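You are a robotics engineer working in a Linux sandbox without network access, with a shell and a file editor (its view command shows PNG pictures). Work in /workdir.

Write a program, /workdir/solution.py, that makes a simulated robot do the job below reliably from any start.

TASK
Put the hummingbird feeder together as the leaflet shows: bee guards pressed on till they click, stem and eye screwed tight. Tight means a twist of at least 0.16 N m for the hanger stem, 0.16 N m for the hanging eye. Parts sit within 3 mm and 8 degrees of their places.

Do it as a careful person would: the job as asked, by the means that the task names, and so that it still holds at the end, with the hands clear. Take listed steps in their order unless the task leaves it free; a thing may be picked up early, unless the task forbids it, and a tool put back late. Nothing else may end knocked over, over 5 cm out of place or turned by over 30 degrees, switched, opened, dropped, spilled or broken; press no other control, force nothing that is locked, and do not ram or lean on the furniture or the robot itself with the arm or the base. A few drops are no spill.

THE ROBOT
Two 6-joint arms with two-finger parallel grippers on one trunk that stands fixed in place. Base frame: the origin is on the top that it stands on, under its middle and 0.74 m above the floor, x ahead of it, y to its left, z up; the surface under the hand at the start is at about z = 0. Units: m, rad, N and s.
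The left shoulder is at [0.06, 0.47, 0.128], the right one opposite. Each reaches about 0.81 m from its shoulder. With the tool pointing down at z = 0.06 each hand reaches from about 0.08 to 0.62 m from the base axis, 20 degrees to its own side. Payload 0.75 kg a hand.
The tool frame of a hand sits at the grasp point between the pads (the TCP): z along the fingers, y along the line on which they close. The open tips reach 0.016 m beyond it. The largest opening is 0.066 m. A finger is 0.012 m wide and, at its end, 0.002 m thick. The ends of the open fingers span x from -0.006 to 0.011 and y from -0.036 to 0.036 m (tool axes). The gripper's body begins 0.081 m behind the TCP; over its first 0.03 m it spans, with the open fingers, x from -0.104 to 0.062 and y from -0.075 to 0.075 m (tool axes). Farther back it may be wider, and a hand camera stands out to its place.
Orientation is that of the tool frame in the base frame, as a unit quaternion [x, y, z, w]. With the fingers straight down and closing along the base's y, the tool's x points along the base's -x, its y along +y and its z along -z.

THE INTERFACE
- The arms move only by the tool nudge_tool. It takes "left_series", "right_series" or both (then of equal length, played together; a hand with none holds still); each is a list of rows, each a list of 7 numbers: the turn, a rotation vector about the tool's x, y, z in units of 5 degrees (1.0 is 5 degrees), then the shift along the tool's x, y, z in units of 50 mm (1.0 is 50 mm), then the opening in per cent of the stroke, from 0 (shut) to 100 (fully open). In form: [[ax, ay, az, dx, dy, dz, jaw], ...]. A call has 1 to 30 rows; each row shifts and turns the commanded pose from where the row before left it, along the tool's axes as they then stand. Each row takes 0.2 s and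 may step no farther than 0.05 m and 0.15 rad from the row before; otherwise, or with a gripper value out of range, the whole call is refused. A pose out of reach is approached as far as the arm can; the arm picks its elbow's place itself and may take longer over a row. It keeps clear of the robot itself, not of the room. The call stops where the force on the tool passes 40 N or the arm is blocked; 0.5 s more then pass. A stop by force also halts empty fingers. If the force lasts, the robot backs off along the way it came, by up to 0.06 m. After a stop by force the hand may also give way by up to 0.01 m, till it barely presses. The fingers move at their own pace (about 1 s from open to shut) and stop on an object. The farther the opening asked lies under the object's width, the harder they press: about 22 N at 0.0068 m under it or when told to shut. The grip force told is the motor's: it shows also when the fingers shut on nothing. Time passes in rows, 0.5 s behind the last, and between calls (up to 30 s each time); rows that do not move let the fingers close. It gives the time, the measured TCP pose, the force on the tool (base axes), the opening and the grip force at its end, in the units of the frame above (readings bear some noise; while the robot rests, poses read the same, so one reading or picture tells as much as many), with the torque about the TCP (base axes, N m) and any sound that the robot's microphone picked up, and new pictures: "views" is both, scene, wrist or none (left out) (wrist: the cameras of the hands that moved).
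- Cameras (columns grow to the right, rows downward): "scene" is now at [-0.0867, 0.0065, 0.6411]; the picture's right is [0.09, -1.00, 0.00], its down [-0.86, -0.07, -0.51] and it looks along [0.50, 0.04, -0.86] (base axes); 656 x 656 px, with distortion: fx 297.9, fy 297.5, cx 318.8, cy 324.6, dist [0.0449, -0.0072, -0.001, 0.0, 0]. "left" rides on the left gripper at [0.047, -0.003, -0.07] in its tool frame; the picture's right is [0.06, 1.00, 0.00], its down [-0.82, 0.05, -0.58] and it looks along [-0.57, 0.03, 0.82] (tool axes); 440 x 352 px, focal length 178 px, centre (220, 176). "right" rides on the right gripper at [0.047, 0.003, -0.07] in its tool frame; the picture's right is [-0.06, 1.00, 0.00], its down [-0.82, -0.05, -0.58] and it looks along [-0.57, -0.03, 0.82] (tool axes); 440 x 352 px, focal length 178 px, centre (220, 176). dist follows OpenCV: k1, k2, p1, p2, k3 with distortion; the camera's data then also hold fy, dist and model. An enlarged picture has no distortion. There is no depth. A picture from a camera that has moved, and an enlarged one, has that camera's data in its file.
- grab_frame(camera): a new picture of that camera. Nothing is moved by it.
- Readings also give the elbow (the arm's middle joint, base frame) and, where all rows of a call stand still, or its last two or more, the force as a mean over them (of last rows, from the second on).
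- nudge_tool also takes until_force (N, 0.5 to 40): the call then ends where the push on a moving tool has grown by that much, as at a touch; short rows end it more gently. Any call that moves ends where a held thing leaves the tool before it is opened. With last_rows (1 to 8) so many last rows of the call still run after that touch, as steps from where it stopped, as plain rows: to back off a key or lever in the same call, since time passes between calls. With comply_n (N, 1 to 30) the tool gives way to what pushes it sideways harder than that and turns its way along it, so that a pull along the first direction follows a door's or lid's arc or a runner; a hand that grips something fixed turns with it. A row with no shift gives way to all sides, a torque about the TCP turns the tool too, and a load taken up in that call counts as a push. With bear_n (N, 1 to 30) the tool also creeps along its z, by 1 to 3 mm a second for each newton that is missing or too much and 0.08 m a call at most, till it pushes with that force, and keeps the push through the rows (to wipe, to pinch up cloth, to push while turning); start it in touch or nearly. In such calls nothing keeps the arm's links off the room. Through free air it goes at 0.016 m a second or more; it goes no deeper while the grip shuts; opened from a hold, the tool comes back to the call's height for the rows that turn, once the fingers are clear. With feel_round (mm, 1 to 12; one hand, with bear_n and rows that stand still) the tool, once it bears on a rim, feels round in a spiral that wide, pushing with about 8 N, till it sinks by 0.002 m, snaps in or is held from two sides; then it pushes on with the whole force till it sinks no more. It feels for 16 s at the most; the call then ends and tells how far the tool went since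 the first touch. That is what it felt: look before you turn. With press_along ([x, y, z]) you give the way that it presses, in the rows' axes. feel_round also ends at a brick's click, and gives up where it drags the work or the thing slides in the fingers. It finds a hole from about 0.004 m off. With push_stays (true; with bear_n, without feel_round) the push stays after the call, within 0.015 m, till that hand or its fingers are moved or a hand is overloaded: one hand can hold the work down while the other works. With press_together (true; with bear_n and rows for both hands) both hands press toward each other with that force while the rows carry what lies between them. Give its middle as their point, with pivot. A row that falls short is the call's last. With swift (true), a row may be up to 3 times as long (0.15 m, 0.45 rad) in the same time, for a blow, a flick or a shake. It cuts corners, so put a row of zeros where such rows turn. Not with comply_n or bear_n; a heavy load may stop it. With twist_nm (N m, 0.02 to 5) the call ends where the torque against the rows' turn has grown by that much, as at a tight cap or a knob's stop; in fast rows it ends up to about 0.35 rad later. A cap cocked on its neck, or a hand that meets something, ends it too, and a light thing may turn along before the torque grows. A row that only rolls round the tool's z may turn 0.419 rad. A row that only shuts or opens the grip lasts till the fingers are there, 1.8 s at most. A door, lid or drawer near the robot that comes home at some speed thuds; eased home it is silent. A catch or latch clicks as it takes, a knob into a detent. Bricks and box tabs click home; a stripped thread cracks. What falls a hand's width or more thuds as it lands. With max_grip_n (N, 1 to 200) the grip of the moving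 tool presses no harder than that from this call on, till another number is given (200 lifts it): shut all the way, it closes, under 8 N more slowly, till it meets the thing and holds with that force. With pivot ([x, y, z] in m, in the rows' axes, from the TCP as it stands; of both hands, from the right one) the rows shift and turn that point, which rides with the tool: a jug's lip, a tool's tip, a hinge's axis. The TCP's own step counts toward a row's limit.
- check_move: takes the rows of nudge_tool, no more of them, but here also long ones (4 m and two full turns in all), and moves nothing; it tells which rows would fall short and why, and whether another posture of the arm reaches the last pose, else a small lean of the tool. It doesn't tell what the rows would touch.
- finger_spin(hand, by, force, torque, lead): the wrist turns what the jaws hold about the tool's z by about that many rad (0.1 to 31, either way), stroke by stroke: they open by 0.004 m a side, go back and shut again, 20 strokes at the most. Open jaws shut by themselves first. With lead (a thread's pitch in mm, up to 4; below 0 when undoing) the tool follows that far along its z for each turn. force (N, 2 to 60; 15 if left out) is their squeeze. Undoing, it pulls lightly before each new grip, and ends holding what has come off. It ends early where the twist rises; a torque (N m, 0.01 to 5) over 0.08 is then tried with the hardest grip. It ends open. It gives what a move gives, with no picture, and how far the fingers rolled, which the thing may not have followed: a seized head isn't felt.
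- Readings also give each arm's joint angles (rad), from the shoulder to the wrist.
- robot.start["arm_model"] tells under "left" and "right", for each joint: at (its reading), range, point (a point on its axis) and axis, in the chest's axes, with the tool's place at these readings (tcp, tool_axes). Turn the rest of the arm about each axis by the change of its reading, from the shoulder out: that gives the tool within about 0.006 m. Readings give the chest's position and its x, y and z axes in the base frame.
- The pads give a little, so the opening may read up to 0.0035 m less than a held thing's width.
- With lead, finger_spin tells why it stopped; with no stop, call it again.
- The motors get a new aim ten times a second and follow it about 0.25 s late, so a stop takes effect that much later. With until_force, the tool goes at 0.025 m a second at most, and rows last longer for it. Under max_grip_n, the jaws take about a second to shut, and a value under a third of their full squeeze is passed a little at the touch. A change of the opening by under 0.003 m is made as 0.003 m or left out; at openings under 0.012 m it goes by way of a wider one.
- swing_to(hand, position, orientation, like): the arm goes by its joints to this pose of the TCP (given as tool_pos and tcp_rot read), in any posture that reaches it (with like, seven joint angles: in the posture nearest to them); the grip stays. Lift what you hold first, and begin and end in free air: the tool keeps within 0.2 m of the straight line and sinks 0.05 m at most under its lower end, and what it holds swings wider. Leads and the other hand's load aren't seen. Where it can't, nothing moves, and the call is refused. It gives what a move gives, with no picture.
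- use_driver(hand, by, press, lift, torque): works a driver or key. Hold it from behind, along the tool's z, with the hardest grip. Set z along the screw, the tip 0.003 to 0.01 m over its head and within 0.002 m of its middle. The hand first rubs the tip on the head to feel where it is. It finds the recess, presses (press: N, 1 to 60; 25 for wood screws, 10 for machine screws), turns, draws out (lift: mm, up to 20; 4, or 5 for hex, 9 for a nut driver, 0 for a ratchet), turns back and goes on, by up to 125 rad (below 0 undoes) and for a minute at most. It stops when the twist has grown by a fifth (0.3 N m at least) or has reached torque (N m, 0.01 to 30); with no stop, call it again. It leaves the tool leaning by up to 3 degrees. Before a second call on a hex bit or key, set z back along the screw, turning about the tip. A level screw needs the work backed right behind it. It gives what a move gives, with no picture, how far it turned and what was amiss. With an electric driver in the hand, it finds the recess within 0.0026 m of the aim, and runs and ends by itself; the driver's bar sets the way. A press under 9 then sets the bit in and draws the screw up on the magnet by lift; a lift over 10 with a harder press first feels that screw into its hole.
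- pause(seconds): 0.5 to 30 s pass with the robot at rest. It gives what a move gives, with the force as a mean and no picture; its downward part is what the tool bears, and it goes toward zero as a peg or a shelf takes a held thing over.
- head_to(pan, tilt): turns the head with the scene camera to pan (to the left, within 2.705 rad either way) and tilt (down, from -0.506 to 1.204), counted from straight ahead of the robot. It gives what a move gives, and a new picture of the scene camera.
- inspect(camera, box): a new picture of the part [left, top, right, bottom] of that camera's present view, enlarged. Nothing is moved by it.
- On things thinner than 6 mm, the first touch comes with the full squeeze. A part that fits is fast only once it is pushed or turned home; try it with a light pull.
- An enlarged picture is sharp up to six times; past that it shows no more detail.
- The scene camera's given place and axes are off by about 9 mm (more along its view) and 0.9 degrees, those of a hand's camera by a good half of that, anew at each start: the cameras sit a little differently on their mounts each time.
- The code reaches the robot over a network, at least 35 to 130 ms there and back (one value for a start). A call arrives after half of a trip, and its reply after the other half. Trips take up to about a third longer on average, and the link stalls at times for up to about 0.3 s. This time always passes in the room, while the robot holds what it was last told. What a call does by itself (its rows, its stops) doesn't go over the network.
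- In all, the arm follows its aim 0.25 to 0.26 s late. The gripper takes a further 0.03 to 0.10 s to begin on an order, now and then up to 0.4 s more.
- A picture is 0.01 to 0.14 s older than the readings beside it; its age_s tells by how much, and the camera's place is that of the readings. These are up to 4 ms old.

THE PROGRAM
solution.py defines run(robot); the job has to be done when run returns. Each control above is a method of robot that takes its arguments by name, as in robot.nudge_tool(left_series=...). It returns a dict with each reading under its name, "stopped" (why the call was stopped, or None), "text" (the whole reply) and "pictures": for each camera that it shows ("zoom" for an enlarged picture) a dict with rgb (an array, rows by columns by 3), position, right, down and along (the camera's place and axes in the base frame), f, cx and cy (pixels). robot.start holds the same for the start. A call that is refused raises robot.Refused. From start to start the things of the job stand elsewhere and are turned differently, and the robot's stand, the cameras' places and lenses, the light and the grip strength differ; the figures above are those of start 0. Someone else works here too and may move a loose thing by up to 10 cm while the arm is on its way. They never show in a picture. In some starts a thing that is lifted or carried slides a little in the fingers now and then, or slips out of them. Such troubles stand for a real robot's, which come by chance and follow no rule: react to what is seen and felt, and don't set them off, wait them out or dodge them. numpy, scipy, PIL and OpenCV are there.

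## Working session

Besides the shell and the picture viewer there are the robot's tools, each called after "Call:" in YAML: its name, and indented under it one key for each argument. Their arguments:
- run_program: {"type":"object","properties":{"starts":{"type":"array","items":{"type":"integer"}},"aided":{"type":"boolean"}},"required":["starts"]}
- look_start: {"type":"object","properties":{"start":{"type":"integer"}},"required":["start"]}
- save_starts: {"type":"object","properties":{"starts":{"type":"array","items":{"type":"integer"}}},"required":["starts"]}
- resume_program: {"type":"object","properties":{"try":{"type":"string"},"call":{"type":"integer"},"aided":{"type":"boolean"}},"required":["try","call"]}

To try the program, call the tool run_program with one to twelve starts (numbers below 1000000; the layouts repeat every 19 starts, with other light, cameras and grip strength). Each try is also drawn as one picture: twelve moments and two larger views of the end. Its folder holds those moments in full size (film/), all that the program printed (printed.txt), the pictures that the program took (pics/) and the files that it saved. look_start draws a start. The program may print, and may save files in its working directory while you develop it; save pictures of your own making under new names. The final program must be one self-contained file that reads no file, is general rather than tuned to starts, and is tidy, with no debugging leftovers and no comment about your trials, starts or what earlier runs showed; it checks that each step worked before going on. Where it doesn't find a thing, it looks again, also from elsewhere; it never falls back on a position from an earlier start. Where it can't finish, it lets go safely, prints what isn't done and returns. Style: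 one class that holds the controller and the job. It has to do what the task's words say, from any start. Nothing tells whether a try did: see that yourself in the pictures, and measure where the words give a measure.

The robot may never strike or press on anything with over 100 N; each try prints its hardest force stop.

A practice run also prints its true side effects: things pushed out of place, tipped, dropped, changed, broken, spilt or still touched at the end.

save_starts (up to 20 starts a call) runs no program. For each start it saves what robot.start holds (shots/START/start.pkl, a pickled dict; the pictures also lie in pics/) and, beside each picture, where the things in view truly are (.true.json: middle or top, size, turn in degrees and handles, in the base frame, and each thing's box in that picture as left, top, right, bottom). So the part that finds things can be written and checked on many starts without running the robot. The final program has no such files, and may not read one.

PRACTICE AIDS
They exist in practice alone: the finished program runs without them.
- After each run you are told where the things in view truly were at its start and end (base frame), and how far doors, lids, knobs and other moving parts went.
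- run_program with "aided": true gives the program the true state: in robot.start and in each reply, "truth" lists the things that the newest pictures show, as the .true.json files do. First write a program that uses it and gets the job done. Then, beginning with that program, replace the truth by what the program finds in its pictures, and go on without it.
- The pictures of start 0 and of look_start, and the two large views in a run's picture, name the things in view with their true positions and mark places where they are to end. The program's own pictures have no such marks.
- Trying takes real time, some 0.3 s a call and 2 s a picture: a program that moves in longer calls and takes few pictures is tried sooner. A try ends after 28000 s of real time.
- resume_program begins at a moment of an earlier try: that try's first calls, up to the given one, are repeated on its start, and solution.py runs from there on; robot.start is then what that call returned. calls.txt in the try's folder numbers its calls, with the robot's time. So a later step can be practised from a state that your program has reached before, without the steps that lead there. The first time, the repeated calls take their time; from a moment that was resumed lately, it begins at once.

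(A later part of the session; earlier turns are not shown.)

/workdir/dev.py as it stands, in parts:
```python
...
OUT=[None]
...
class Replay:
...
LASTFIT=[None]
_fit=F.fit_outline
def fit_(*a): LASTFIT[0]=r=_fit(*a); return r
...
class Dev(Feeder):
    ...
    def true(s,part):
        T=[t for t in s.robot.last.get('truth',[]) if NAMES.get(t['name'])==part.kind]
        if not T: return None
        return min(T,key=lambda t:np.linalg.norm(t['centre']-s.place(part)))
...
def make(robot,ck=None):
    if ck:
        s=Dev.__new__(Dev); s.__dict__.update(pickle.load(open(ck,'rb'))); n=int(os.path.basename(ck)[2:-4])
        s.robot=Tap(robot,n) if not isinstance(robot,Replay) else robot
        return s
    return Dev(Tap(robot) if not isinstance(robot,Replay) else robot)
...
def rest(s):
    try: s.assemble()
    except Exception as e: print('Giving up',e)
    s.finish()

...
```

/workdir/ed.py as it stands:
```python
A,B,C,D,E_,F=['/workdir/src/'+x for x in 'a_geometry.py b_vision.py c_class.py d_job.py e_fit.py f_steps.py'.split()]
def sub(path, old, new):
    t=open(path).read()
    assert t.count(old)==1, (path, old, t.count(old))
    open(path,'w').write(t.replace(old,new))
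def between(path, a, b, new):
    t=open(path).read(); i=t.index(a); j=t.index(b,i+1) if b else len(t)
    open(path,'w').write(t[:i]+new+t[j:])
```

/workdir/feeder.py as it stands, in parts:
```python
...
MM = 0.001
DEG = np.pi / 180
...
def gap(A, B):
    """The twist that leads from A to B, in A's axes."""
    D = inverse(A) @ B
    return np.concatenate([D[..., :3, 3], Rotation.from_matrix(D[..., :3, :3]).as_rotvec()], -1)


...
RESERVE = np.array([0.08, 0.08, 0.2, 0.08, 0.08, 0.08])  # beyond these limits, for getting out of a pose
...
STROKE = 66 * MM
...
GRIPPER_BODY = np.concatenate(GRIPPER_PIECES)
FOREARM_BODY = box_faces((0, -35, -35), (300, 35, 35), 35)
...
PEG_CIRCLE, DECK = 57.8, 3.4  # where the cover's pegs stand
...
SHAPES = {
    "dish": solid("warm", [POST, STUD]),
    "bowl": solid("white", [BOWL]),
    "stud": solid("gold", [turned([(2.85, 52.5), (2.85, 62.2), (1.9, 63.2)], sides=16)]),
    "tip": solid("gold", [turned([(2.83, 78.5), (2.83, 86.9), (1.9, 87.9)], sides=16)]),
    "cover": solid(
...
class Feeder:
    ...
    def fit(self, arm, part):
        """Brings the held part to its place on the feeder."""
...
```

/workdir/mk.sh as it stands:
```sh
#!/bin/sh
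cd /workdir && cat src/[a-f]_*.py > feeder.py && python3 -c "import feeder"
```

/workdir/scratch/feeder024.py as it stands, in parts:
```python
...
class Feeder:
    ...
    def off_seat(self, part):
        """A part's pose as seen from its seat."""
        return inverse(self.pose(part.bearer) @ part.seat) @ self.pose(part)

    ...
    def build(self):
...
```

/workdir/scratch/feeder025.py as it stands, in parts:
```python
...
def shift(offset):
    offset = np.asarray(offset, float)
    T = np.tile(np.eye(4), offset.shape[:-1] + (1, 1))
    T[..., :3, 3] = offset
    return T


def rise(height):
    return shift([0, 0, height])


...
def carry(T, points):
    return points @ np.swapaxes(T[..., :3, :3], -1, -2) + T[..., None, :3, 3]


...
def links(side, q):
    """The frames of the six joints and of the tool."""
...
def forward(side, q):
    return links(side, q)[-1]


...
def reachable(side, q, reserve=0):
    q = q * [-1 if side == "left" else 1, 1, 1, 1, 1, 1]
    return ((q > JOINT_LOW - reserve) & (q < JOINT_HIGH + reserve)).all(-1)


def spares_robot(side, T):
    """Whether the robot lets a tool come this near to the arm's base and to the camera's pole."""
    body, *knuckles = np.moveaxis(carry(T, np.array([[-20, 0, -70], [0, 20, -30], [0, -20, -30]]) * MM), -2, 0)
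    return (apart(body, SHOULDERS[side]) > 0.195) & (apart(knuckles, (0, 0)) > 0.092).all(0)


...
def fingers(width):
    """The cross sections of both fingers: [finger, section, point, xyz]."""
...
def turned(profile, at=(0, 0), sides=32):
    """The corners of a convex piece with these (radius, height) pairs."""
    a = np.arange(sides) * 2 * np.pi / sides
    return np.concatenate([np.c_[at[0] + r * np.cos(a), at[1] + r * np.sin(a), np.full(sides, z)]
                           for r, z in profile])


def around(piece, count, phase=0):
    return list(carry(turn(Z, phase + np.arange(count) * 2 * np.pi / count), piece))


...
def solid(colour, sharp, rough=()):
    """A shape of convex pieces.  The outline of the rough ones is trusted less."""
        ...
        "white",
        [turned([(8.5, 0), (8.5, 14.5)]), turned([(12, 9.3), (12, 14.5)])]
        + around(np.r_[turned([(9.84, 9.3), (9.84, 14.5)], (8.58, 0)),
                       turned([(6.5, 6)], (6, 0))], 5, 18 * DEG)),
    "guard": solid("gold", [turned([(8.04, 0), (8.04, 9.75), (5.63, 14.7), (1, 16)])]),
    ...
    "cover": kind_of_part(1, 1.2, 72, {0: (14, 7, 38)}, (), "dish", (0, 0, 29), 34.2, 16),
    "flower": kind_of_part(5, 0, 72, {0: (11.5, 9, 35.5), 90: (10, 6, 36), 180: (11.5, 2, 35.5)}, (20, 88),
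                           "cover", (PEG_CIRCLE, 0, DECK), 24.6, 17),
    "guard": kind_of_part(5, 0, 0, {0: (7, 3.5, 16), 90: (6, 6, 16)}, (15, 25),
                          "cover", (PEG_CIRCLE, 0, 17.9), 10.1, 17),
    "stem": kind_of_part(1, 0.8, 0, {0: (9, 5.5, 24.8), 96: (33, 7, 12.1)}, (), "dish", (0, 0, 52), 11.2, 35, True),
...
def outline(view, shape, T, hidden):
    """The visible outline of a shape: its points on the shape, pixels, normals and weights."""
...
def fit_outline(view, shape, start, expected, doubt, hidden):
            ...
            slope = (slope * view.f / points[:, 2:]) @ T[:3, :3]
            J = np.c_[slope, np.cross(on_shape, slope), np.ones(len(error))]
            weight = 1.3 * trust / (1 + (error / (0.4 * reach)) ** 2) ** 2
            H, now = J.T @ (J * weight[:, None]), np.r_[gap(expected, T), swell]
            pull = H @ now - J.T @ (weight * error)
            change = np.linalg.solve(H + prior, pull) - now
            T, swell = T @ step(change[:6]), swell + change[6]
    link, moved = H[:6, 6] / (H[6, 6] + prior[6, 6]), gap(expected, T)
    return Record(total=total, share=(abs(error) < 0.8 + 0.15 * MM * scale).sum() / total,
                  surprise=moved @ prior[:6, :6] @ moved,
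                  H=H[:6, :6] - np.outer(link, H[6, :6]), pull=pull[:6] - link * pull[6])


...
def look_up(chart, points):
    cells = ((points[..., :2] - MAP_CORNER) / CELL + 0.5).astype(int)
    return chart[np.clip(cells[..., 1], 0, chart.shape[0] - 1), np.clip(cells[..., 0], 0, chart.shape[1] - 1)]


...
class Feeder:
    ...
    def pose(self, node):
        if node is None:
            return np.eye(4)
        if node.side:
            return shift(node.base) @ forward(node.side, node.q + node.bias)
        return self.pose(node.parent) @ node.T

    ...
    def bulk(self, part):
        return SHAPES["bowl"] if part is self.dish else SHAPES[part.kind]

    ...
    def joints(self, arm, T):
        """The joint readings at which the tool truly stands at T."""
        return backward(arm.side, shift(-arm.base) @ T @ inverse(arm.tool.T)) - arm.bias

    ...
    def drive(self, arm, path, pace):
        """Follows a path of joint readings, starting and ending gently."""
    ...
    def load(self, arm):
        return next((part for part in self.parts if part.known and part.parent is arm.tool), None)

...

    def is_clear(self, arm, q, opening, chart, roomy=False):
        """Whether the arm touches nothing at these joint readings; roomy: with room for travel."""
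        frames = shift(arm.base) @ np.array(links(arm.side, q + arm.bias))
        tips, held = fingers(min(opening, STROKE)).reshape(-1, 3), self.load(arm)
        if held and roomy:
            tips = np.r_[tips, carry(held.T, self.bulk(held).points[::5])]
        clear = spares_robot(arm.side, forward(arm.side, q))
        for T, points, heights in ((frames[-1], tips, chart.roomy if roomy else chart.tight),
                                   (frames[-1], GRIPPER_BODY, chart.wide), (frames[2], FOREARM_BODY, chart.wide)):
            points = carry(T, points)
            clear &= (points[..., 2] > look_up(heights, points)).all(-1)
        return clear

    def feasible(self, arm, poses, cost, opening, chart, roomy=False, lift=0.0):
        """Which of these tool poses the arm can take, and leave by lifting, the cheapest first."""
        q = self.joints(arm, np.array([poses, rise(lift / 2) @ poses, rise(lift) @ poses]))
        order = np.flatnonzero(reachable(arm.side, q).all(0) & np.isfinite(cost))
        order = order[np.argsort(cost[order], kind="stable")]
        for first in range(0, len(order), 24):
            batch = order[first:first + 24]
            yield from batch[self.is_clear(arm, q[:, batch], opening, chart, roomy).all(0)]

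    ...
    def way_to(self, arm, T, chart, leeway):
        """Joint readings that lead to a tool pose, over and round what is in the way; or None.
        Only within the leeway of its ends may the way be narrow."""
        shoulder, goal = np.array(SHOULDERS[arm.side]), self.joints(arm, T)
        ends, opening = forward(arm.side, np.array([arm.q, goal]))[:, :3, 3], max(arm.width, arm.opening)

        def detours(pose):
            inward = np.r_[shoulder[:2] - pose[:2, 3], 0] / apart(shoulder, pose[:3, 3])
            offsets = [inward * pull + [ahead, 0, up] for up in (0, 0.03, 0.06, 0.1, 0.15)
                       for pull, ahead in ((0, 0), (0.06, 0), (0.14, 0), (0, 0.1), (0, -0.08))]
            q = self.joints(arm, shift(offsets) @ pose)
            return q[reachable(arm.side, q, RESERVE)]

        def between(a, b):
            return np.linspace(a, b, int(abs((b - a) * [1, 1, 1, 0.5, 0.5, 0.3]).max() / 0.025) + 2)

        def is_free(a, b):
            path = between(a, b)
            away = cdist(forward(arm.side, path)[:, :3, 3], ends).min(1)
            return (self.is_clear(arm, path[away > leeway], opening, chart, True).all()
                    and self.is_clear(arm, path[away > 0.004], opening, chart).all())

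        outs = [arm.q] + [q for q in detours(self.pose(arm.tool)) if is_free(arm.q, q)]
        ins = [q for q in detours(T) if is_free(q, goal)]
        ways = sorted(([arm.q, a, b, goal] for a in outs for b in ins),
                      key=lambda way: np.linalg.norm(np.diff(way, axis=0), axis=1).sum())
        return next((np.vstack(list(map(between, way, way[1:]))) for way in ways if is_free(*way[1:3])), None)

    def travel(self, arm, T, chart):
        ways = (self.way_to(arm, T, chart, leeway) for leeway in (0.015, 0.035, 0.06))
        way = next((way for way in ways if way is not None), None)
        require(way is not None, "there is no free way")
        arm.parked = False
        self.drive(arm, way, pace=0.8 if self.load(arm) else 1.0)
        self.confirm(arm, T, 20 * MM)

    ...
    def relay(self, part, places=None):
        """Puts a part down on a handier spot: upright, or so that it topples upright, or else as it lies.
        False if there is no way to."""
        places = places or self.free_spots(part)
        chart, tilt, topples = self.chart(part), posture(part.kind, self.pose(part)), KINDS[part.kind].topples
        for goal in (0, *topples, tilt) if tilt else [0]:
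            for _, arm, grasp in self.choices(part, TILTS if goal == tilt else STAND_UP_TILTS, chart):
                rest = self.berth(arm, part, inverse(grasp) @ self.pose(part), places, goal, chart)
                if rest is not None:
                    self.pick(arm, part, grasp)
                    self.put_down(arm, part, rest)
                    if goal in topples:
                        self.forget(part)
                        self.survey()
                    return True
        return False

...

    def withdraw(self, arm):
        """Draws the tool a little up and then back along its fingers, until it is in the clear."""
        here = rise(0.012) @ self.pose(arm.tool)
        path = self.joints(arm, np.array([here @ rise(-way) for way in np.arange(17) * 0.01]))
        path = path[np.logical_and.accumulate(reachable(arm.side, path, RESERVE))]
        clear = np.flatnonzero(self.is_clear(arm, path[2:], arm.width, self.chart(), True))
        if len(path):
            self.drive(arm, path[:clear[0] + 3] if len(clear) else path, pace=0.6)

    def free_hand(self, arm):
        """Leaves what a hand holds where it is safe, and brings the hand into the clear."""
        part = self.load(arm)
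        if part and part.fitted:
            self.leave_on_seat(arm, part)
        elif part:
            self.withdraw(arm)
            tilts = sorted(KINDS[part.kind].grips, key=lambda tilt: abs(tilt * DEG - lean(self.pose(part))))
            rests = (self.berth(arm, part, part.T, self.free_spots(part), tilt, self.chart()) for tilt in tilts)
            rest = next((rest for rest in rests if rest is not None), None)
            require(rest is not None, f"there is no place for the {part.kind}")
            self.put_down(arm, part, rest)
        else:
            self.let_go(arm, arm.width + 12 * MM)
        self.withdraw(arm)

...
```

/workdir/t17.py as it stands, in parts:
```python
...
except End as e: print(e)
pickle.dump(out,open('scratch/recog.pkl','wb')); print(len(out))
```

View /workdir/v/a.png

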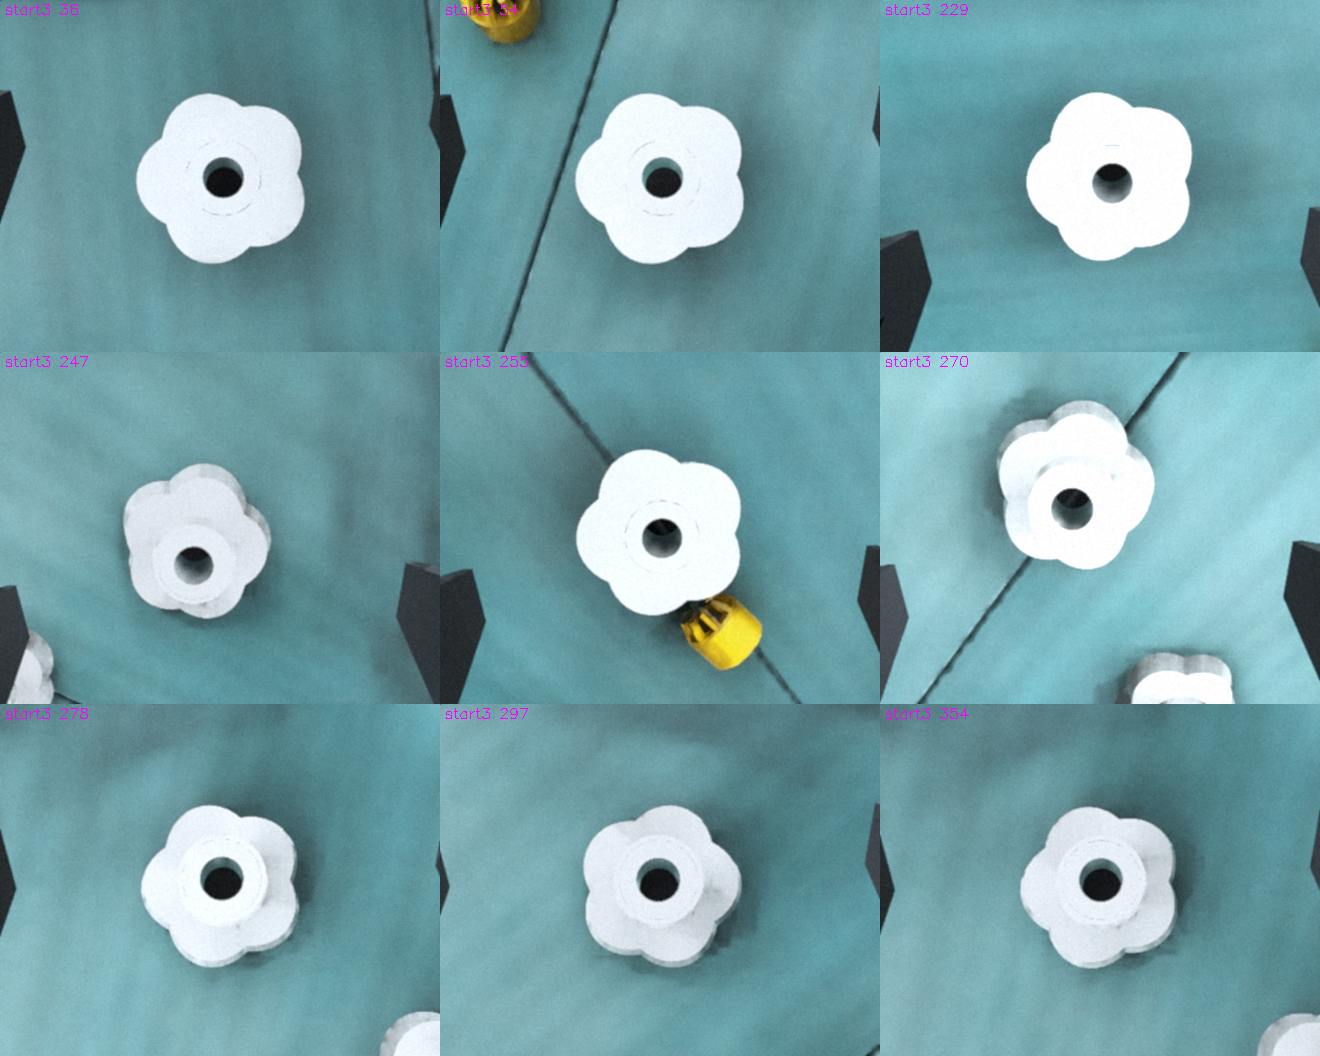

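```bash
cd /workdir && python3 -c "
import json
for t in json.load(open('shots/3/pics/000_scene.true.json'))['things']: print(t['name'],t.get('size'),t.get('centre',t.get('middle')),t.get('tilt'))
" | sort -u -k1,2 && cat > t18.py <<'E'
from dev import *
import inspect as I
from scipy.optimize import minimize
src=I.getsource(_fit if False else __import__('dev')._fit).replace('return Record(total=total, share=(abs','return Record(T=T,error=error,swell=swell,scale=scale,total=total, share=(abs')
ns=dict(vars(F)); exec(src,ns); fit=ns['fit_outline']
D=[d for d in pickle.load(open('scratch/recog.pkl','rb')) if d[1]=='flower']
D=[d for d in D if d[0] in (36,54,229,255,247,270,278,289,297,327)]
def shape(p):
    H,r1,c1,zb,r0,c0,rh=p
    return solid('white',[turned([(rh,0),(rh,H)]),turned([(12,zb),(12,H)])]+around(np.r_[turned([(r1,H)],(c1,0)),turned([(r0,zb)],(c0,0))],5,18*DEG))
def run(p,show=False):
    sh=shape(p); cost=0; ims=[]
    for n,k,tilt,view,T,P,hid,C in D:
        if tilt: T=T@rise((14.5-p[0])*MM)
        doubt=np.diag(np.square([5*MM,5*MM,0.7*MM,0.3*DEG,0.3*DEG,5*DEG]))
        f=fit(view,sh,T,T,doubt,hid)
        doubt2=doubt; f=fit(view,sh,f.T,T,doubt,hid)
        c=(np.minimum(f.error**2,4).sum()+4*(f.total-len(f.error)))/f.total+0.01*f.surprise+0.1*f.swell**2; cost+=c
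        if show:
            print(n,tilt,'share %.2f surprise %.1f swell %.2f cost %.2f'%(f.share,f.surprise,f.swell,c),gap(T,f.T)[:3]*1000,'cam z',C[2,3],'dist',T[2,3])
            im=cv2.resize(np.clip(view.image,0,255).astype(np.uint8),None,fx=2,fy=2,interpolation=cv2.INTER_CUBIC)
            _,at,_,_=outline(view,sh,f.T,hid)
            for q in at*2+0.5: cv2.circle(im,tuple(np.round(q*8).astype(int)),6,(255,0,0),-1,cv2.LINE_AA,3)
            ims.append(cv2.getRectSubPix(im,(400,400),tuple(map(float,at.mean(0)*2))))
    if show: cv2.imwrite('v/a.png',np.vstack([np.hstack(ims[i:i+4]) for i in (0,4)])[...,::-1])
    return cost
p=np.array([14.5,9.84,8.58,7,9.0,8.58,9.5])
print(run(p,True))
r=minimize(run,p,method='Nelder-Mead',options=dict(maxfev=260,initial_simplex=np.vstack([p,p+np.diag([1.5,0.4,0.4,1.5,0.8,0.8,0.5])])))
print(r.x,run(r.x,True))
E
time python3 t18.py
```

```text
ant moat [0.052, 0.052, 0.024] [0.454, -0.01, 0.012] 0
bee guard [0.016, 0.016, 0.016] [0.216, -0.031, 0.008] 0
feeder cover [0.209, 0.209, 0.029] [0.447, 0.443, 0.014] 0
feeder dish [0.158, 0.154, 0.064] [0.332, 0.174, 0.032] 0
feeder flower [0.035, 0.033, 0.015] [0.368, -0.161, 0.008] 0
hanger stem [0.026, 0.026, 0.088] [0.55, 0.254, 0.01] 96
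hanging eye [0.037, 0.022, 0.05] [0.238, -0.21, 0.008] 104
hummingbird feeder leaflet [0.42, 0.193, 0.265] [0.623, -0.234, 0.133] 0
36 0 share 1.00 surprise 0.0 swell 0.14 cost 0.07 [-0.   -0.01  0.03] cam z 0.14104439912271205 dist 0.14153679047710738
54 0 share 1.00 surprise 0.2 swell 0.25 cost 0.09 [-0.04 -0.    0.27] cam z 0.14214947235959155 dist 0.1426062894660451
229 0 share 0.88 surprise 0.3 swell 0.16 cost 0.57 [0.09 0.42 0.38] cam z 0.13283736753591527 dist 0.1305933356899906
247 180 share 0.99 surprise 3.7 swell -0.48 cost 0.47 [-0.11  0.28  1.33] cam z 0.1325810802113775 dist 0.12171226410878686
255 0 share 0.83 surprise 0.7 swell 0.17 cost 0.77 [-0.44  0.25  0.47] cam z 0.13189357253477874 dist 0.13162640954797783
270 180 share 0.95 surprise 3.2 swell -0.42 cost 0.56 [ 0.2  -0.17  1.22] cam z 0.1316883171380978 dist 0.11628820234558312
278 180 share 0.96 surprise 3.5 swell -0.38 cost 0.48 [-0.42 -0.91  1.24] cam z 0.14113893240759298 dist 0.1260454118742614
289 180 share 0.95 surprise 2.9 swell -0.39 cost 0.54 [0.14 0.19 1.19] cam z 0.131621344861818 dist 0.11668011160059463
297 180 share 0.90 surprise 3.5 swell -0.37 cost 0.75 [-0.17 -0.52  1.24] cam z 0.13961242376876282 dist 0.12458983248559975
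327 180 share 0.98 surprise 2.8 swell -0.32 cost 0.44 [-0.11  0.23  1.13] cam z 0.13214865117489508 dist 0.12237741818630915
4.738812094907842
36 0 share 1.00 surprise 0.1 swell -0.23 cost 0.07 [-0.05 -0.01 -0.16] cam z 0.14104439912271205 dist 0.14153679047710738
54 0 share 1.00 surprise 0.0 swell -0.13 cost 0.07 [-0.09 -0.01  0.09] cam z 0.14214947235959155 dist 0.1426062894660451
229 0 share 1.00 surprise 0.1 swell -0.15 cost 0.08 [0.12 0.54 0.18] cam z 0.13283736753591527 dist 0.1305933356899906
247 180 share 1.00 surprise 0.1 swell -0.01 cost 0.08 [-0.08  0.14 -0.2 ] cam z 0.1325810802113775 dist 0.12126908484854144
255 0 share 1.00 surprise 0.7 swell -0.10 cost 0.10 [-0.53  0.32  0.24] cam z 0.13189357253477874 dist 0.13162640954797783
270 180 share 0.97 surprise 0.3 swell 0.06 cost 0.20 [ 0.17 -0.07 -0.36] cam z 0.1316883171380978 dist 0.11584458469931998
278 180 share 0.98 surprise 0.1 swell -0.08 cost 0.19 [-0.21 -0.77 -0.07] cam z 0.14113893240759298 dist 0.1255010578291738
289 180 share 1.00 surprise 0.4 swell 0.05 cost 0.09 [ 0.04  0.18 -0.4 ] cam z 0.131621344861818 dist 0.11623780489032011
297 180 share 0.94 surprise 0.1 swell -0.08 cost 0.34 [ 0.07 -0.49 -0.05] cam z 0.13961242376876282 dist 0.12404540982781004
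327 180 share 1.00 surprise 0.5 swell 0.11 cost 0.09 [-0.04  0.05 -0.5 ] cam z 0.13214865117489508 dist 0.12193319060735501
[15.05  9.99  8.44  8.07  9.12  7.9   9.59] 1.3148281471861767
real	1m7.144s
user	1m6.919s
sys	0m0.112s
```

```bash
cd /workdir && cat > t19.py <<'E'
"""seat heights at count_as_seated, from replays of run 024"""
import sys,importlib.util
spec=importlib.util.spec_from_file_location('feeder','/workdir/scratch/feeder024.py'); m=importlib.util.module_from_spec(spec); sys.modules['feeder']=m; spec.loader.exec_module(m)
from dev import *
import dev,glob
dev.OUT[0]=open('/dev/null','w')
class S(Feeder):
    def count_as_seated(s,p):
        res.setdefault(p.kind,[]).append(round(s.off_seat(p)[2,3]*1000,1)); super().count_as_seated(p)
    def sink(s,arm,p):
        r=super().sink(arm,p); res.setdefault('sink '+p.kind,[]).append(round(s.off_seat(p)[2,3]*1000,1)); return r
m.print=lambda *a:None
for run in sys.argv[1:]:
    res={}
    try: S(Replay('runs/'+run)).build()
    except End as e: print(e)
    print(run,{k:[float(x) for x in v] for k,v in res.items()},flush=True)
E
(python3 t19.py 024_start3 024_start4 > o1.txt 2>&1 & python3 t19.py 024_start5 024_start18 > o2.txt 2>&1; wait; cat o1.txt o2.txt)
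```

```text
024_start3 {'sink cover': [1.1], 'cover': [1.1], 'sink flower': [0.6, 0.9, 0.3, 0.9, 0.7], 'flower': [0.6, 0.9, 0.3, 0.9, 0.7], 'sink guard': [2.4, 2.0, 2.5, 3.2, 2.1], 'guard': [1.1, 1.1, 1.2, 1.8, 1.0], 'stem': [2.1, -1.0, -0.7, -1.2, -0.3, 0.0, 0.0, -0.0, -0.3, 0.4, 0.4, -0.3, -0.1, -0.0, -0.1], 'sink moat': [-0.3], 'moat': [-0.3], 'eye': [1.2, -1.0, -1.0, -1.2, -1.7, -0.3]}
024_start4 {'sink cover': [0.8], 'cover': [0.8], 'sink flower': [0.1, 0.5, 0.2, 0.2, 0.5], 'flower': [0.1, 0.5, 0.2, 0.2, 0.5], 'sink guard': [3.0, 2.1, 2.8, 2.5, 2.4], 'guard': [1.6, 1.0, 1.2, 1.2, 1.1], 'stem': [2.5, -0.6, 0.1, -0.1, 0.1, -0.1, 0.1, 0.0, -0.0, -0.1, -0.7, -0.8, -0.1], 'sink moat': [-0.6], 'moat': [-0.6], 'eye': [0.7, -0.7, -1.1, -0.9, -1.2, -0.9, -0.2]}
024_start5 {'sink cover': [0.7], 'cover': [0.7], 'sink flower': [0.0, 0.3, 0.1, 0.2, -0.0], 'flower': [0.0, 0.3, 0.1, 0.2, -0.0], 'sink guard': [2.2, 2.3, 2.5, 2.4, 2.2], 'guard': [-2.1, -1.2, -1.8, -2.2, -2.6], 'stem': [3.1, -1.1, -1.4, -1.9, -1.5, 0.1, -0.2, 0.0, -0.0, 0.0, -0.0, -0.0, -0.0, -0.4, -0.6], 'sink moat': [-0.9], 'moat': [-0.9], 'eye': [0.5, -0.6, -0.9, -0.5, -0.9, -1.4, 0.6]}
024_start18 {'sink cover': [0.9], 'cover': [0.9], 'sink flower': [0.3, 0.2, -0.5, 0.2, 0.9], 'flower': [0.3, 0.2, -0.5, 0.2, 0.9], 'sink guard': [2.6, 2.5, 1.8, 2.6, 2.7], 'guard': [1.4, 0.9, 0.4, -0.1, 0.6], 'stem': [2.1, -0.8, -0.9, -1.3, -0.5, -0.0, 0.0, 0.3, -0.0, 0.0, 0.1, 0.1, -0.1, -0.2, 0.0, 0.1, -0.0, -0.0, -0.0, 0.1, 0.2, -0.3, -0.4, 0.0, 0.1, -0.5, 0.4, 0.0, -0.1, 0.2, -0.1, -0.0, -0.7], 'sink moat': [0.3], 'moat': [0.3], 'eye': [0.5, -0.6, -0.8, -0.8, -1.1, -0.8, -0.5]}
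```

```bash
cd /workdir && python3 - <<'E'
from ed import *
sub(A,'''        [turned([(8.5, 0), (8.5, 14.5)]), turned([(12, 9.3), (12, 14.5)])]
        + around(np.r_[turned([(9.84, 9.3), (9.84, 14.5)], (8.58, 0)),
                       turned([(6.5, 6)], (6, 0))], 5, 18 * DEG)),''','''        [turned([(9.59, 0), (9.59, 15)])]
        + around(np.r_[turned([(9.97, 15)], (8.44, 0)), turned([(9.1, 8.07)], (7.9, 0))], 5, 18 * DEG)),''')
sub(A,'''{0: (11.5, 9, 35.5), 90: (10, 6, 36), 180: (11.5, 2, 35.5)}, (20, 88),''','''{0: (11.5, 9, 35.5), 90: (11.5, 6, 36), 180: (11.5, 2, 35.5)}, (20, 90, 100),''')
sub(A,'''{0: (7, 3.5, 16), 90: (6, 6, 16)}, (15, 25),
                          "cover", (PEG_CIRCLE, 0, 17.9), 10.1, 17),''','''{0: (7, 3.5, 16), 90: (6, 6, 16), 180: (5, 4, 16)}, (15, 25, 95, 105),
                          "cover", (PEG_CIRCLE, 0, 18.4), 9.6, 17),''')
sub(D,'''        for goal in (0, *topples, tilt) if tilt else [0]:
''','''        for goal in [goal for goal in (0, *topples) if goal < tilt - 45] + [tilt]:
''')
between(C,'    def is_clear(','    def feasible(','''    def clearance(self, arm, q, opening, chart, roomy=False):
        """How high fingers, gripper and forearm stand over the chart at these joint readings."""
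        frames = shift(arm.base) @ np.array(links(arm.side, q + arm.bias))
        tips, held = fingers(min(opening, STROKE)).reshape(-1, 3), self.load(arm)
        if held and roomy:
            tips = np.r_[tips, carry(held.T, self.bulk(held).points[::5])]
        bodies = ((carry(frames[-1], tips), chart.roomy if roomy else chart.tight),
                  (carry(frames[-1], GRIPPER_BODY), chart.wide), (carry(frames[2], FOREARM_BODY), chart.wide))
        return np.stack([(points[..., 2] - look_up(heights, points)).min(-1) for points, heights in bodies], -1)

    def is_clear(self, arm, q, opening, chart, roomy=False, least=0):
        """Whether the arm touches nothing at these joint readings; roomy: with room for travel."""
        return (spares_robot(arm.side, forward(arm.side, q))
                & (self.clearance(arm, q, opening, chart, roomy) > least).all(-1))

    def present_clearance(self, arm, opening, chart):
        """The clearance that a way has to keep: none is asked beyond what the arm has now."""
        return np.minimum(self.clearance(arm, arm.q, opening, chart) - MM, 0)

''')
sub(C,'''max(arm.width, arm.opening)

''','''max(arm.width, arm.opening)
        least = self.present_clearance(arm, opening, chart)

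''')
sub(C,'''self.is_clear(arm, path[away > 0.004], opening, chart).all())''','''self.is_clear(arm, path[away > 0.004], opening, chart, False, least).all())''')
sub(C,'(0.015, 0.035, 0.06))','(0.015, 0.035, 0.07, 0.14))')
between(F,'    def withdraw(','    def free_hand(','''    def withdraw(self, arm):
        """Draws the tool a little up and then back along its fingers, or else on up, into the clear."""
        here, chart, paths = rise(0.012) @ self.pose(arm.tool), self.chart(), []
        least = self.present_clearance(arm, arm.width, chart)
        for way in (-here[:3, 2], [0, 0, 1]):
            path = self.joints(arm, shift(np.outer(np.arange(17) * 0.01, way)) @ here)
            safe = reachable(arm.side, path, RESERVE) & self.is_clear(arm, path, arm.width, chart, False, least)
            paths.append(path[np.logical_and.accumulate(safe)])
            free = np.flatnonzero(self.is_clear(arm, paths[-1][2:], arm.width, chart, True))
            if len(free):
                return self.drive(arm, path[:free[0] + 3], pace=0.6)
        self.drive(arm, np.vstack([arm.q, max(paths, key=len)[:5]]), pace=0.6)

''')
E
./mk.sh && grep CHECK runs/025_start3/dev.txt | head -8; cat > solution.py <<'E'
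import sys; sys.path.insert(0,'/workdir')
from dev import *
def run(robot):
    s=make(robot,'/workdir/runs/025_start3/ck186.pkl')
    for p in s.parts: p.shape=SHAPES[p.kind]
    rest(s)
E
```

```text
[2 2s] CHECKPOINT f cover
[10 9s] CHECKPOINT f cover
[21 38s] CHECKPOINT f cover
[186 347s] CHECKPOINT f cover
[226 404s] CHECKPOINT f flower
[245 433s] CHECKPOINT f flower
[268 464s] CHECKPOINT f flower
```

Call:
resume_program:
  try: "025_start3"
  call: 186
  aided: true

```text
start 3: the program ran to its end; ended at 1554 s after 770 calls; force stops 0; side effects: none; picture: runs/026_start3/film.png
truly, at the start (base frame, m): feeder dish middle [0.332, 0.174, 0.032], turned 123.0 degrees; feeder cover middle [0.447, 0.443, 0.014], turned -89.0 degrees; feeder flower middle [0.368, -0.161, 0.008], turned -20.0 degrees; feeder flower middle [0.469, -0.318, 0.008], turned 38.0 degrees; feeder flower middle [0.061, -0.246, 0.008], turned 102.0 degrees; feeder flower middle [0.208, -0.28, 0.008], turned -76.0 degrees; feeder flower middle [0.264, -0.06, 0.008], turned 2.0 degrees; ant moat middle [0.454, -0.01, 0.012], turned -33.0 degrees; bee guard middle [0.216, -0.031, 0.008], turned -165.0 degrees; bee guard middle [0.41, -0.249, 0.008], turned -168.0 degrees; bee guard middle [0.262, 0.018, 0.008], turned -74.0 degrees; bee guard middle [0.288, -0.354, 0.008], turned -94.0 degrees; bee guard middle [0.046, -0.121, 0.008], turned 98.0 degrees; hanger stem middle [0.55, 0.254, 0.01], turned -55.0 degrees; hanging eye middle [0.238, -0.21, 0.008], turned 59.0 degrees; hummingbird feeder leaflet middle [0.623, -0.234, 0.133], turned -85.0 degrees
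truly, at the end (base frame, m): feeder cover middle [0.23, -0.002, 0.044], turned 34.0 degrees; feeder flower middle [0.262, -0.05, 0.041], turned -179.0 degrees; feeder flower middle [0.195, -0.048, 0.041], turned -108.0 degrees; feeder flower middle [0.285, 0.014, 0.041], turned -35.0 degrees; feeder flower middle [0.175, 0.017, 0.041], turned 179.0 degrees; feeder flower middle [0.231, 0.056, 0.041], turned 35.0 degrees; ant moat middle [0.229, -0.002, 0.118], turned -155.0 degrees; bee guard middle [0.231, 0.056, 0.057], turned -166.0 degrees; bee guard middle [0.175, 0.017, 0.057], turned -114.0 degrees; bee guard middle [0.194, -0.048, 0.057], turned -130.0 degrees; bee guard middle [0.262, -0.05, 0.057], turned -140.0 degrees; hanger stem middle [0.229, -0.001, 0.096], turned 72.0 degrees; hanging eye middle [0.229, -0.001, 0.155], turned 101.0 degrees; hummingbird feeder leaflet middle [0.623, -0.234, 0.133], turned -85.0 degrees
Setback: the flower isn't as it was seen
Setback: the flower isn't as it was seen
Setback: the flower isn't as it was seen
Setback: the flower isn't as it was seen
Setback: the flower isn't as it was seen
Setback: the flower isn't as it was seen
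Setback: the flower isn't as it was seen
Setback: the guard isn't as it was seen
Setback: the guard isn't as it was seen
Setback: the stem isn't as it was seen
Setback: the hand hasn't got to its aim
The feeder is put together.
```

```bash
cd /workdir; grep -h 'recog\|RAISED\|put_down\|enter\|roll\|slide\|track' runs/026_start3/dev.txt | cut -c1-200
```

```text
[188 351s]   recog dish0 0:1.00/2 0:1.00/2 now 0 true 0
[193 357s] put_down left dish0 [260   0   0]/0
[201 370s]   recog cover1 0:0.96/20 0:0.96/12 0:0.96/20 now 0 true 0
[203 372s]   recog cover1 0:0.95/7 0:0.95/7 now 0 true 0
[216 392s] enter cover1 True off [-2.45  1.86 28.23] entry 34.2 calls 3
[220 396s] track 0.1 0.9 ('cover', [0.264, 0.001, 0.044], 129.0, 0)
[223 405s]   recog flower5 0:1.00/2 0:1.00/2 now 0 true 0
[231 416s] track 0.0 0.6 ('cover', [0.264, 0.001, 0.044], 129.0, 0)
[234 419s] enter flower5 True off [ 0.46  0.86 21.13] entry 24.6 calls 2
[240 426s]   recog flower2 0:0.31/5 0:0.30/0 90:0.17/0 180:1.00/0 180:1.00/0 now 180 true 180
[240 426s] pick RAISED RuntimeError("the flower isn't as it was seen") 
[245 434s] track -0.1 0.2 ('cover', [0.265, 0.001, 0.044], 129.0, 0)
[248 438s]   recog flower4 0:0.99/0 0:0.99/0 now 0 true 0
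[255 449s] track 0.0 0.6 ('cover', [0.265, 0.001, 0.044], 129.0, 0)
[259 453s] enter flower4 True off [-0.46  2.19 20.14] entry 24.6 calls 3
[265 460s]   recog flower3 0:0.08/9 0:0.08/0 90:0.10/0 180:0.97/1 180:0.97/1 now 180 true 180
[265 460s] pick RAISED RuntimeError("the flower isn't as it was seen") 
[270 470s] track -0.5 0.3 ('cover', [0.265, 0.001, 0.044], 128.0, 0)
[273 475s]   recog flower2 180:0.96/0 180:0.96/0 now 180 true 180
[278 481s] put_down right flower2 [ 307 -302   18]/90
[288 505s] track -0.0 0.1 ('cover', [0.265, 0.001, 0.044], 128.0, 0)
[297 515s]   recog flower2 90:0.83/4 0:0.18/1 90:0.83/4 180:0.16/0 90:0.83/4 now 90 true 90
[302 521s] put_down right flower2 [ 299 -300    0]/0
[310 536s]   recog flower2 0:1.00/2 0:1.00/2 now 0 true 0
[317 546s] track -0.1 0.7 ('cover', [0.265, 0.001, 0.044], 128.0, 0)
[327 558s] enter flower2 True off [ 2.71 -0.32 19.06] entry 24.6 calls 9
[333 566s]   recog flower3 180:1.00/1 180:1.00/1 now 180 true 180
[339 574s] put_down right flower3 [ 307 -302   18]/90
[348 593s] track -0.3 1.4 ('cover', [0.264, 0.001, 0.044], 128.0, 0)
[358 599s]   recog flower3 0:0.16/6 0:0.19/0 90:0.41/0 180:0.19/0 90:0.41/0 now 90 true 90
[358 599s] pick RAISED RuntimeError("the flower isn't as it was seen") 
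[363 606s] track -0.0 0.1 ('cover', [0.264, 0.001, 0.044], 128.0, 0)
[373 613s]   recog flower3 0:0.15/6 0:0.20/0 90:0.48/0 180:0.18/0 90:0.48/0 now 90 true 90
[373 613s] pick RAISED RuntimeError("the flower isn't as it was seen") 
[378 620s] track -0.0 0.0 ('cover', [0.264, 0.001, 0.044], 128.0, 0)
[388 627s]   recog flower3 0:0.15/9 0:0.20/1 90:0.59/0 180:0.15/0 90:0.59/0 now 90 true 90
[388 627s] pick RAISED RuntimeError("the flower isn't as it was seen") 
[393 634s] track -0.0 0.0 ('cover', [0.264, 0.001, 0.044], 128.0, 0)
[396 642s]   recog flower3 90:0.61/2 0:0.18/0 90:0.58/0 180:0.16/0 90:0.61/2 now 90 true 90
[401 648s] put_down right flower3 [ 299 -349    0]/0
[409 662s]   recog flower3 0:0.09/5 0:1.00/0 90:0.21/0 180:0.29/0 0:1.00/0 now 0 true 0
[409 662s] pick RAISED RuntimeError("the flower isn't as it was seen") 
[414 673s] track -0.0 0.0 ('cover', [0.264, 0.001, 0.044], 128.0, 0)
[417 676s]   recog flower3 0:0.00/0 0:0.00/0 90:0.00/0 180:0.00/0 0:0.00/0 now 0 true 0
[417 676s] pick RAISED RuntimeError("the flower isn't as it was seen") 
[422 683s] track -0.0 0.0 ('cover', [0.264, 0.001, 0.044], 128.0, 0)
[429 691s]   recog flower3 0:1.00/0 0:1.00/0 now 0 true 0
[436 701s] track -0.0 1.0 ('cover', [0.264, 0.001, 0.044], 128.0, 0)
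[440 706s] enter flower3 True off [-1.11  0.88 21.49] entry 24.6 calls 3
[446 716s]   recog flower6 0:0.99/0 0:0.99/0 now 0 true 0
[451 722s] put_down right flower6 [ 275 -324    0]/0
[459 734s]   recog flower6 0:1.00/0 0:1.00/0 now 0 true 0
[466 745s] track 0.5 0.3 ('cover', [0.264, 0.001, 0.044], 128.0, 0)
[469 749s] enter flower6 True off [ 1.1  -0.06 21.63] entry 24.6 calls 2
[475 757s]   recog guard7 0:0.37/3 0:0.39/0 90:0.83/1 180:0.45/0 90:0.83/1 now 90 true 90
[475 757s] pick RAISED RuntimeError("the guard isn't as it was seen") 
[480 764s] track -1.2 1.2 ('cover', [0.264, 0.003, 0.044], 127.0, 0)
[483 769s]   recog guard8 0:0.99/0 0:0.99/0 now 0 true 0
[490 780s] track -0.0 0.7 ('cover', [0.264, 0.003, 0.044], 127.0, 0)
[493 783s] enter guard8 True off [0.07 1.41 4.83] entry 9.6 calls 2
[500 792s]   recog guard11 0:0.14/5 0:0.16/0 90:0.56/0 180:1.00/0 180:1.00/0 now 180 true 180
[500 792s] pick RAISED RuntimeError("the guard isn't as it was seen") 
[505 799s] track -0.2 0.5 ('cover', [0.264, 0.003, 0.044], 127.0, 0)
[508 807s]   recog guard7 90:0.88/0 90:0.88/0 now 90 true 90
[513 813s] put_down right guard7 [ 327 -176    2]/15
[522 831s] track -0.0 0.0 ('cover', [0.264, 0.003, 0.044], 127.0, 0)
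[526 836s]   recog guard7 0:0.98/0 0:0.98/0 now 0 true 0
[533 845s] track -0.0 0.5 ('cover', [0.264, 0.003, 0.044], 127.0, 0)
[537 850s] enter guard7 True off [-0.16  0.25  5.38] entry 9.6 calls 3
[544 864s]   recog guard9 90:0.76/3 0:0.35/0 90:0.74/1 180:0.33/0 90:0.76/3 now 90 true 90
[549 870s] put_down right guard9 [ 400 -198    2]/15
[558 888s] track -4.3 0.2 ('cover', [0.264, 0.004, 0.044], 123.0, 0)
[562 894s]   recog guard9 0:0.99/0 0:0.99/0 now 0 true 0
[569 904s] track -0.2 0.7 ('cover', [0.264, 0.004, 0.044], 123.0, 0)
[575 910s] enter guard9 True off [ 0.6  -1.8   4.51] entry 9.6 calls 5
[582 925s]   recog guard10 90:0.80/1 0:0.37/0 90:0.79/1 180:0.37/0 90:0.80/1 now 90 true 90
[587 931s] put_down right guard10 [ 376 -248    2]/15
[597 953s] track -3.1 0.7 ('cover', [0.265, 0.004, 0.044], 119.0, 0)
[601 958s]   recog guard10 0:1.00/0 0:1.00/0 now 0 true 0
[609 972s] track -0.1 0.7 ('cover', [0.265, 0.004, 0.044], 119.0, 0)
[612 976s] enter guard10 True off [1.21 0.11 3.6 ] entry 9.6 calls 2
[620 990s]   recog guard11 180:1.00/0 180:1.00/0 now 180 true 180
[624 995s] put_down right guard11 [ 308 -300    9]/95
[634 1020s] track 4.9 0.5 ('cover', [0.265, 0.004, 0.044], 124.0, 0)
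[638 1034s]   recog guard11 90:0.89/1 90:0.89/1 now 90 true 90
[643 1040s] put_down right guard11 [ 301 -298    2]/15
[654 1069s] track 0.0 0.1 ('cover', [0.265, 0.004, 0.044], 124.0, 0)
[658 1074s]   recog guard11 0:0.99/0 0:0.99/0 now 0 true 0
[665 1085s] track 0.0 0.7 ('cover', [0.265, 0.004, 0.044], 124.0, 0)
[672 1092s] enter guard11 True off [ 0.78 -0.72  4.55] entry 9.6 calls 6
[681 1110s]   recog stem12 96:0.79/29 0:0.08/0 96:0.77/9 96:0.77/9 now 96 true 94
[681 1110s] pick RAISED RuntimeError("the stem isn't as it was seen") 
[686 1118s] track -0.5 2.3 ('cover', [0.268, 0.006, 0.044], 124.0, 0)
[689 1124s]   recog stem12 96:0.72/5 0:0.10/0 96:0.73/5 96:0.72/5 now 96 true 94
[694 1130s] put_down left stem12 [492 222  14]/96
[702 1144s]   recog stem12 96:0.87/22 0:0.18/0 96:0.87/22 96:0.87/22 now 96 true 95
[710 1153s] put_down left stem12 [525 250   0]/0
[718 1169s]   recog stem12 0:0.72/4 0:0.75/6 96:0.06/0 0:0.72/4 now 0 true 0
[725 1180s] track -0.0 0.4 ('cover', [0.268, 0.006, 0.044], 124.0, 0) ('stem', [0.267, 0.007, 0.142], -122.0, 0)
[739 1197s] enter stem12 True off [0.4  1.58 6.56] entry 11.2 calls 14
[742 1203s] track 32.7 2.4 ('cover', [0.267, 0.006, 0.044], 84.0, 0) ('stem', [0.267, 0.007, 0.099], -55.0, 0)
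[743 1205s] roll -2.56 -> 2.55 of 2.75 False along 33 twist 0.07
[747 1209s] track -0.0 0.3 ('cover', [0.267, 0.007, 0.044], 84.0, 0) ('stem', [0.267, 0.007, 0.098], -55.0, 0)
[754 1223s] track -0.8 1.0 ('cover', [0.267, 0.008, 0.044], 84.0, 0) ('stem', [0.267, 0.008, 0.098], -13.0, 0)
[755 1225s] roll -2.72 -> 2.69 of 2.75 False along 1 twist 0.07
[760 1235s] track -0.4 1.4 ('cover', [0.269, 0.008, 0.044], 83.0, 0) ('stem', [0.268, 0.008, 0.097], 55.0, 0)
[761 1236s] roll -2.56 -> 2.55 of 2.75 False along 0 twist 0.07
[770 1251s] track -6.9 2.4 ('cover', [0.274, 0.009, 0.044], 74.0, 0) ('stem', [0.273, 0.009, 0.096], 142.0, 0)
[771 1253s] roll -2.68 -> 2.27 of 2.75 True along 7 twist 0.07
[777 1266s] track -5.3 0.4 ('cover', [0.274, 0.009, 0.044], 74.0, 0) ('stem', [0.273, 0.009, 0.096], 142.0, 0)
[784 1279s] track -7.7 0.9 ('cover', [0.282, 0.011, 0.044], 63.0, 0) ('stem', [0.281, 0.011, 0.096], 104.0, 0)
[785 1281s] roll -2.63 -> -1.77 of -0.35 True along 8 twist 0.23
[787 1282s] track 0.2 0.5 ('cover', [0.281, 0.011, 0.044], 63.0, 0) ('stem', [0.281, 0.012, 0.096], 104.0, 0)
[788 1285s] slide_feeder [0.23 0.   0.  ]
[791 1291s] track 0.1 0.0 ('cover', [0.281, 0.011, 0.044], 63.0, 0) ('stem', [0.281, 0.012, 0.096], 104.0, 0)
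[799 1303s] track -6.7 1.1 ('cover', [0.233, 0.005, 0.044], 57.0, 0) ('stem', [0.232, 0.006, 0.096], 97.0, 0)
[801 1308s]   recog moat13 0:0.99/2 0:0.99/2 now 0 true 0
[806 1314s] put_down left moat13 [425 100   0]/0
[814 1328s]   recog moat13 0:1.00/2 0:1.00/2 now 0 true 0
[821 1338s] track 0.1 0.1 ('cover', [0.233, 0.005, 0.044], 57.0, 0) ('stem', [0.232, 0.006, 0.096], 97.0, 0)
[829 1346s] enter moat13 True off [-0.17 -0.03 30.17] entry 33.9 calls 6
[836 1359s]   recog eye14 104:0.81/1 0:0.13/0 104:0.80/1 104:0.81/1 now 104 true 104
[841 1365s] put_down right eye14 [ 225 -225    0]/0
[850 1386s]   recog eye14 0:0.75/1 0:0.75/0 104:0.15/0 0:0.75/1 now 0 true 0
[857 1397s] fit RAISED RuntimeError("the hand hasn't got to its aim") 
[858 1399s] put_down right eye14 [ 325 -175    0]/0
[869 1420s] track 0.0 0.6 ('cover', [0.233, 0.005, 0.044], 57.0, 0) ('stem', [0.232, 0.005, 0.096], 97.0, 0)
[872 1426s]   recog eye14 0:0.72/2 0:0.71/1 104:0.16/0 0:0.72/2 now 0 true 0
[881 1442s] track -0.1 0.5 ('cover', [0.233, 0.005, 0.044], 57.0, 0) ('stem', [0.232, 0.005, 0.096], 97.0, 0) ('eye', [0.232, 0.003, 0.201], -153.0, 1)
[887 1447s] enter eye14 True off [-0.95 -1.36  6.09] entry 9.9 calls 4
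[890 1453s] track -10.1 1.4 ('cover', [0.233, 0.004, 0.044], 47.0, 0) ('stem', [0.232, 0.005, 0.096], 87.0, 0) ('eye', [0.232, 0.005, 0.157], -85.0, 0)
[891 1454s] roll -2.41 -> 2.68 of 2.75 False along 10 twist 0.07
[895 1458s] track -0.1 0.1 ('cover', [0.233, 0.004, 0.044], 47.0, 0) ('stem', [0.232, 0.005, 0.096], 87.0, 0) ('eye', [0.232, 0.005, 0.157], -85.0, 0)
[903 1469s] track -0.5 1.6 ('cover', [0.232, 0.004, 0.043], 46.0, 0) ('stem', [0.232, 0.005, 0.096], 86.0, 0) ('eye', [0.232, 0.005, 0.157], 104.0, 0)
[904 1471s] roll -0.45 -> 2.54 of 2.75 False along 1 twist 0.07
[909 1479s] track -0.4 0.9 ('cover', [0.232, 0.003, 0.044], 46.0, 0) ('stem', [0.231, 0.004, 0.096], 86.0, 0) ('eye', [0.231, 0.004, 0.156], -84.0, 0)
[910 1480s] roll -0.61 -> 2.68 of 2.75 False along 0 twist 0.07
[915 1488s] track -2.0 2.1 ('cover', [0.231, 0.002, 0.043], 44.0, 0) ('stem', [0.231, 0.003, 0.096], 84.0, 0) ('eye', [0.23, 0.003, 0.156], 105.0, 0)
[916 1489s] roll -0.46 -> 2.53 of 2.75 False along 2 twist 0.07
[922 1498s] track 0.2 2.3 ('cover', [0.231, 0.001, 0.044], 44.0, 0) ('stem', [0.23, 0.002, 0.096], 84.0, 0) ('eye', [0.23, 0.002, 0.155], -83.0, 0)
[923 1500s] roll -0.60 -> 2.69 of 2.75 False along 0 twist 0.07
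[933 1513s] track -6.3 6.0 ('cover', [0.23, -0.005, 0.044], 38.0, 0) ('stem', [0.229, -0.004, 0.096], 78.0, 0) ('eye', [0.229, -0.004, 0.155], 122.0, 0)
[934 1515s] roll -0.46 -> 2.52 of 2.75 True along 6 twist 0.07
[940 1526s] track 0.2 0.7 ('cover', [0.23, -0.005, 0.044], 38.0, 0) ('stem', [0.229, -0.004, 0.096], 78.0, 0) ('eye', [0.229, -0.004, 0.155], 122.0, 0)
[947 1539s] track -3.5 2.0 ('cover', [0.23, -0.002, 0.044], 34.0, 0) ('stem', [0.229, -0.001, 0.096], 72.0, 0) ('eye', [0.229, -0.001, 0.155], 101.0, 0)
[948 1540s] roll -0.64 -> -0.04 of 2.75 True along 4 twist 0.23
[950 1542s] track 0.1 0.1 ('cover', [0.23, -0.002, 0.044], 34.0, 0) ('stem', [0.229, -0.001, 0.096], 72.0, 0) ('eye', [0.229, -0.001, 0.155], 101.0, 0)
[955 1554s] track -0.0 0.8 ('cover', [0.23, -0.002, 0.044], 34.0, 0) ('stem', [0.229, -0.001, 0.096], 72.0, 0) ('eye', [0.229, -0.001, 0.155], 101.0, 0)
```

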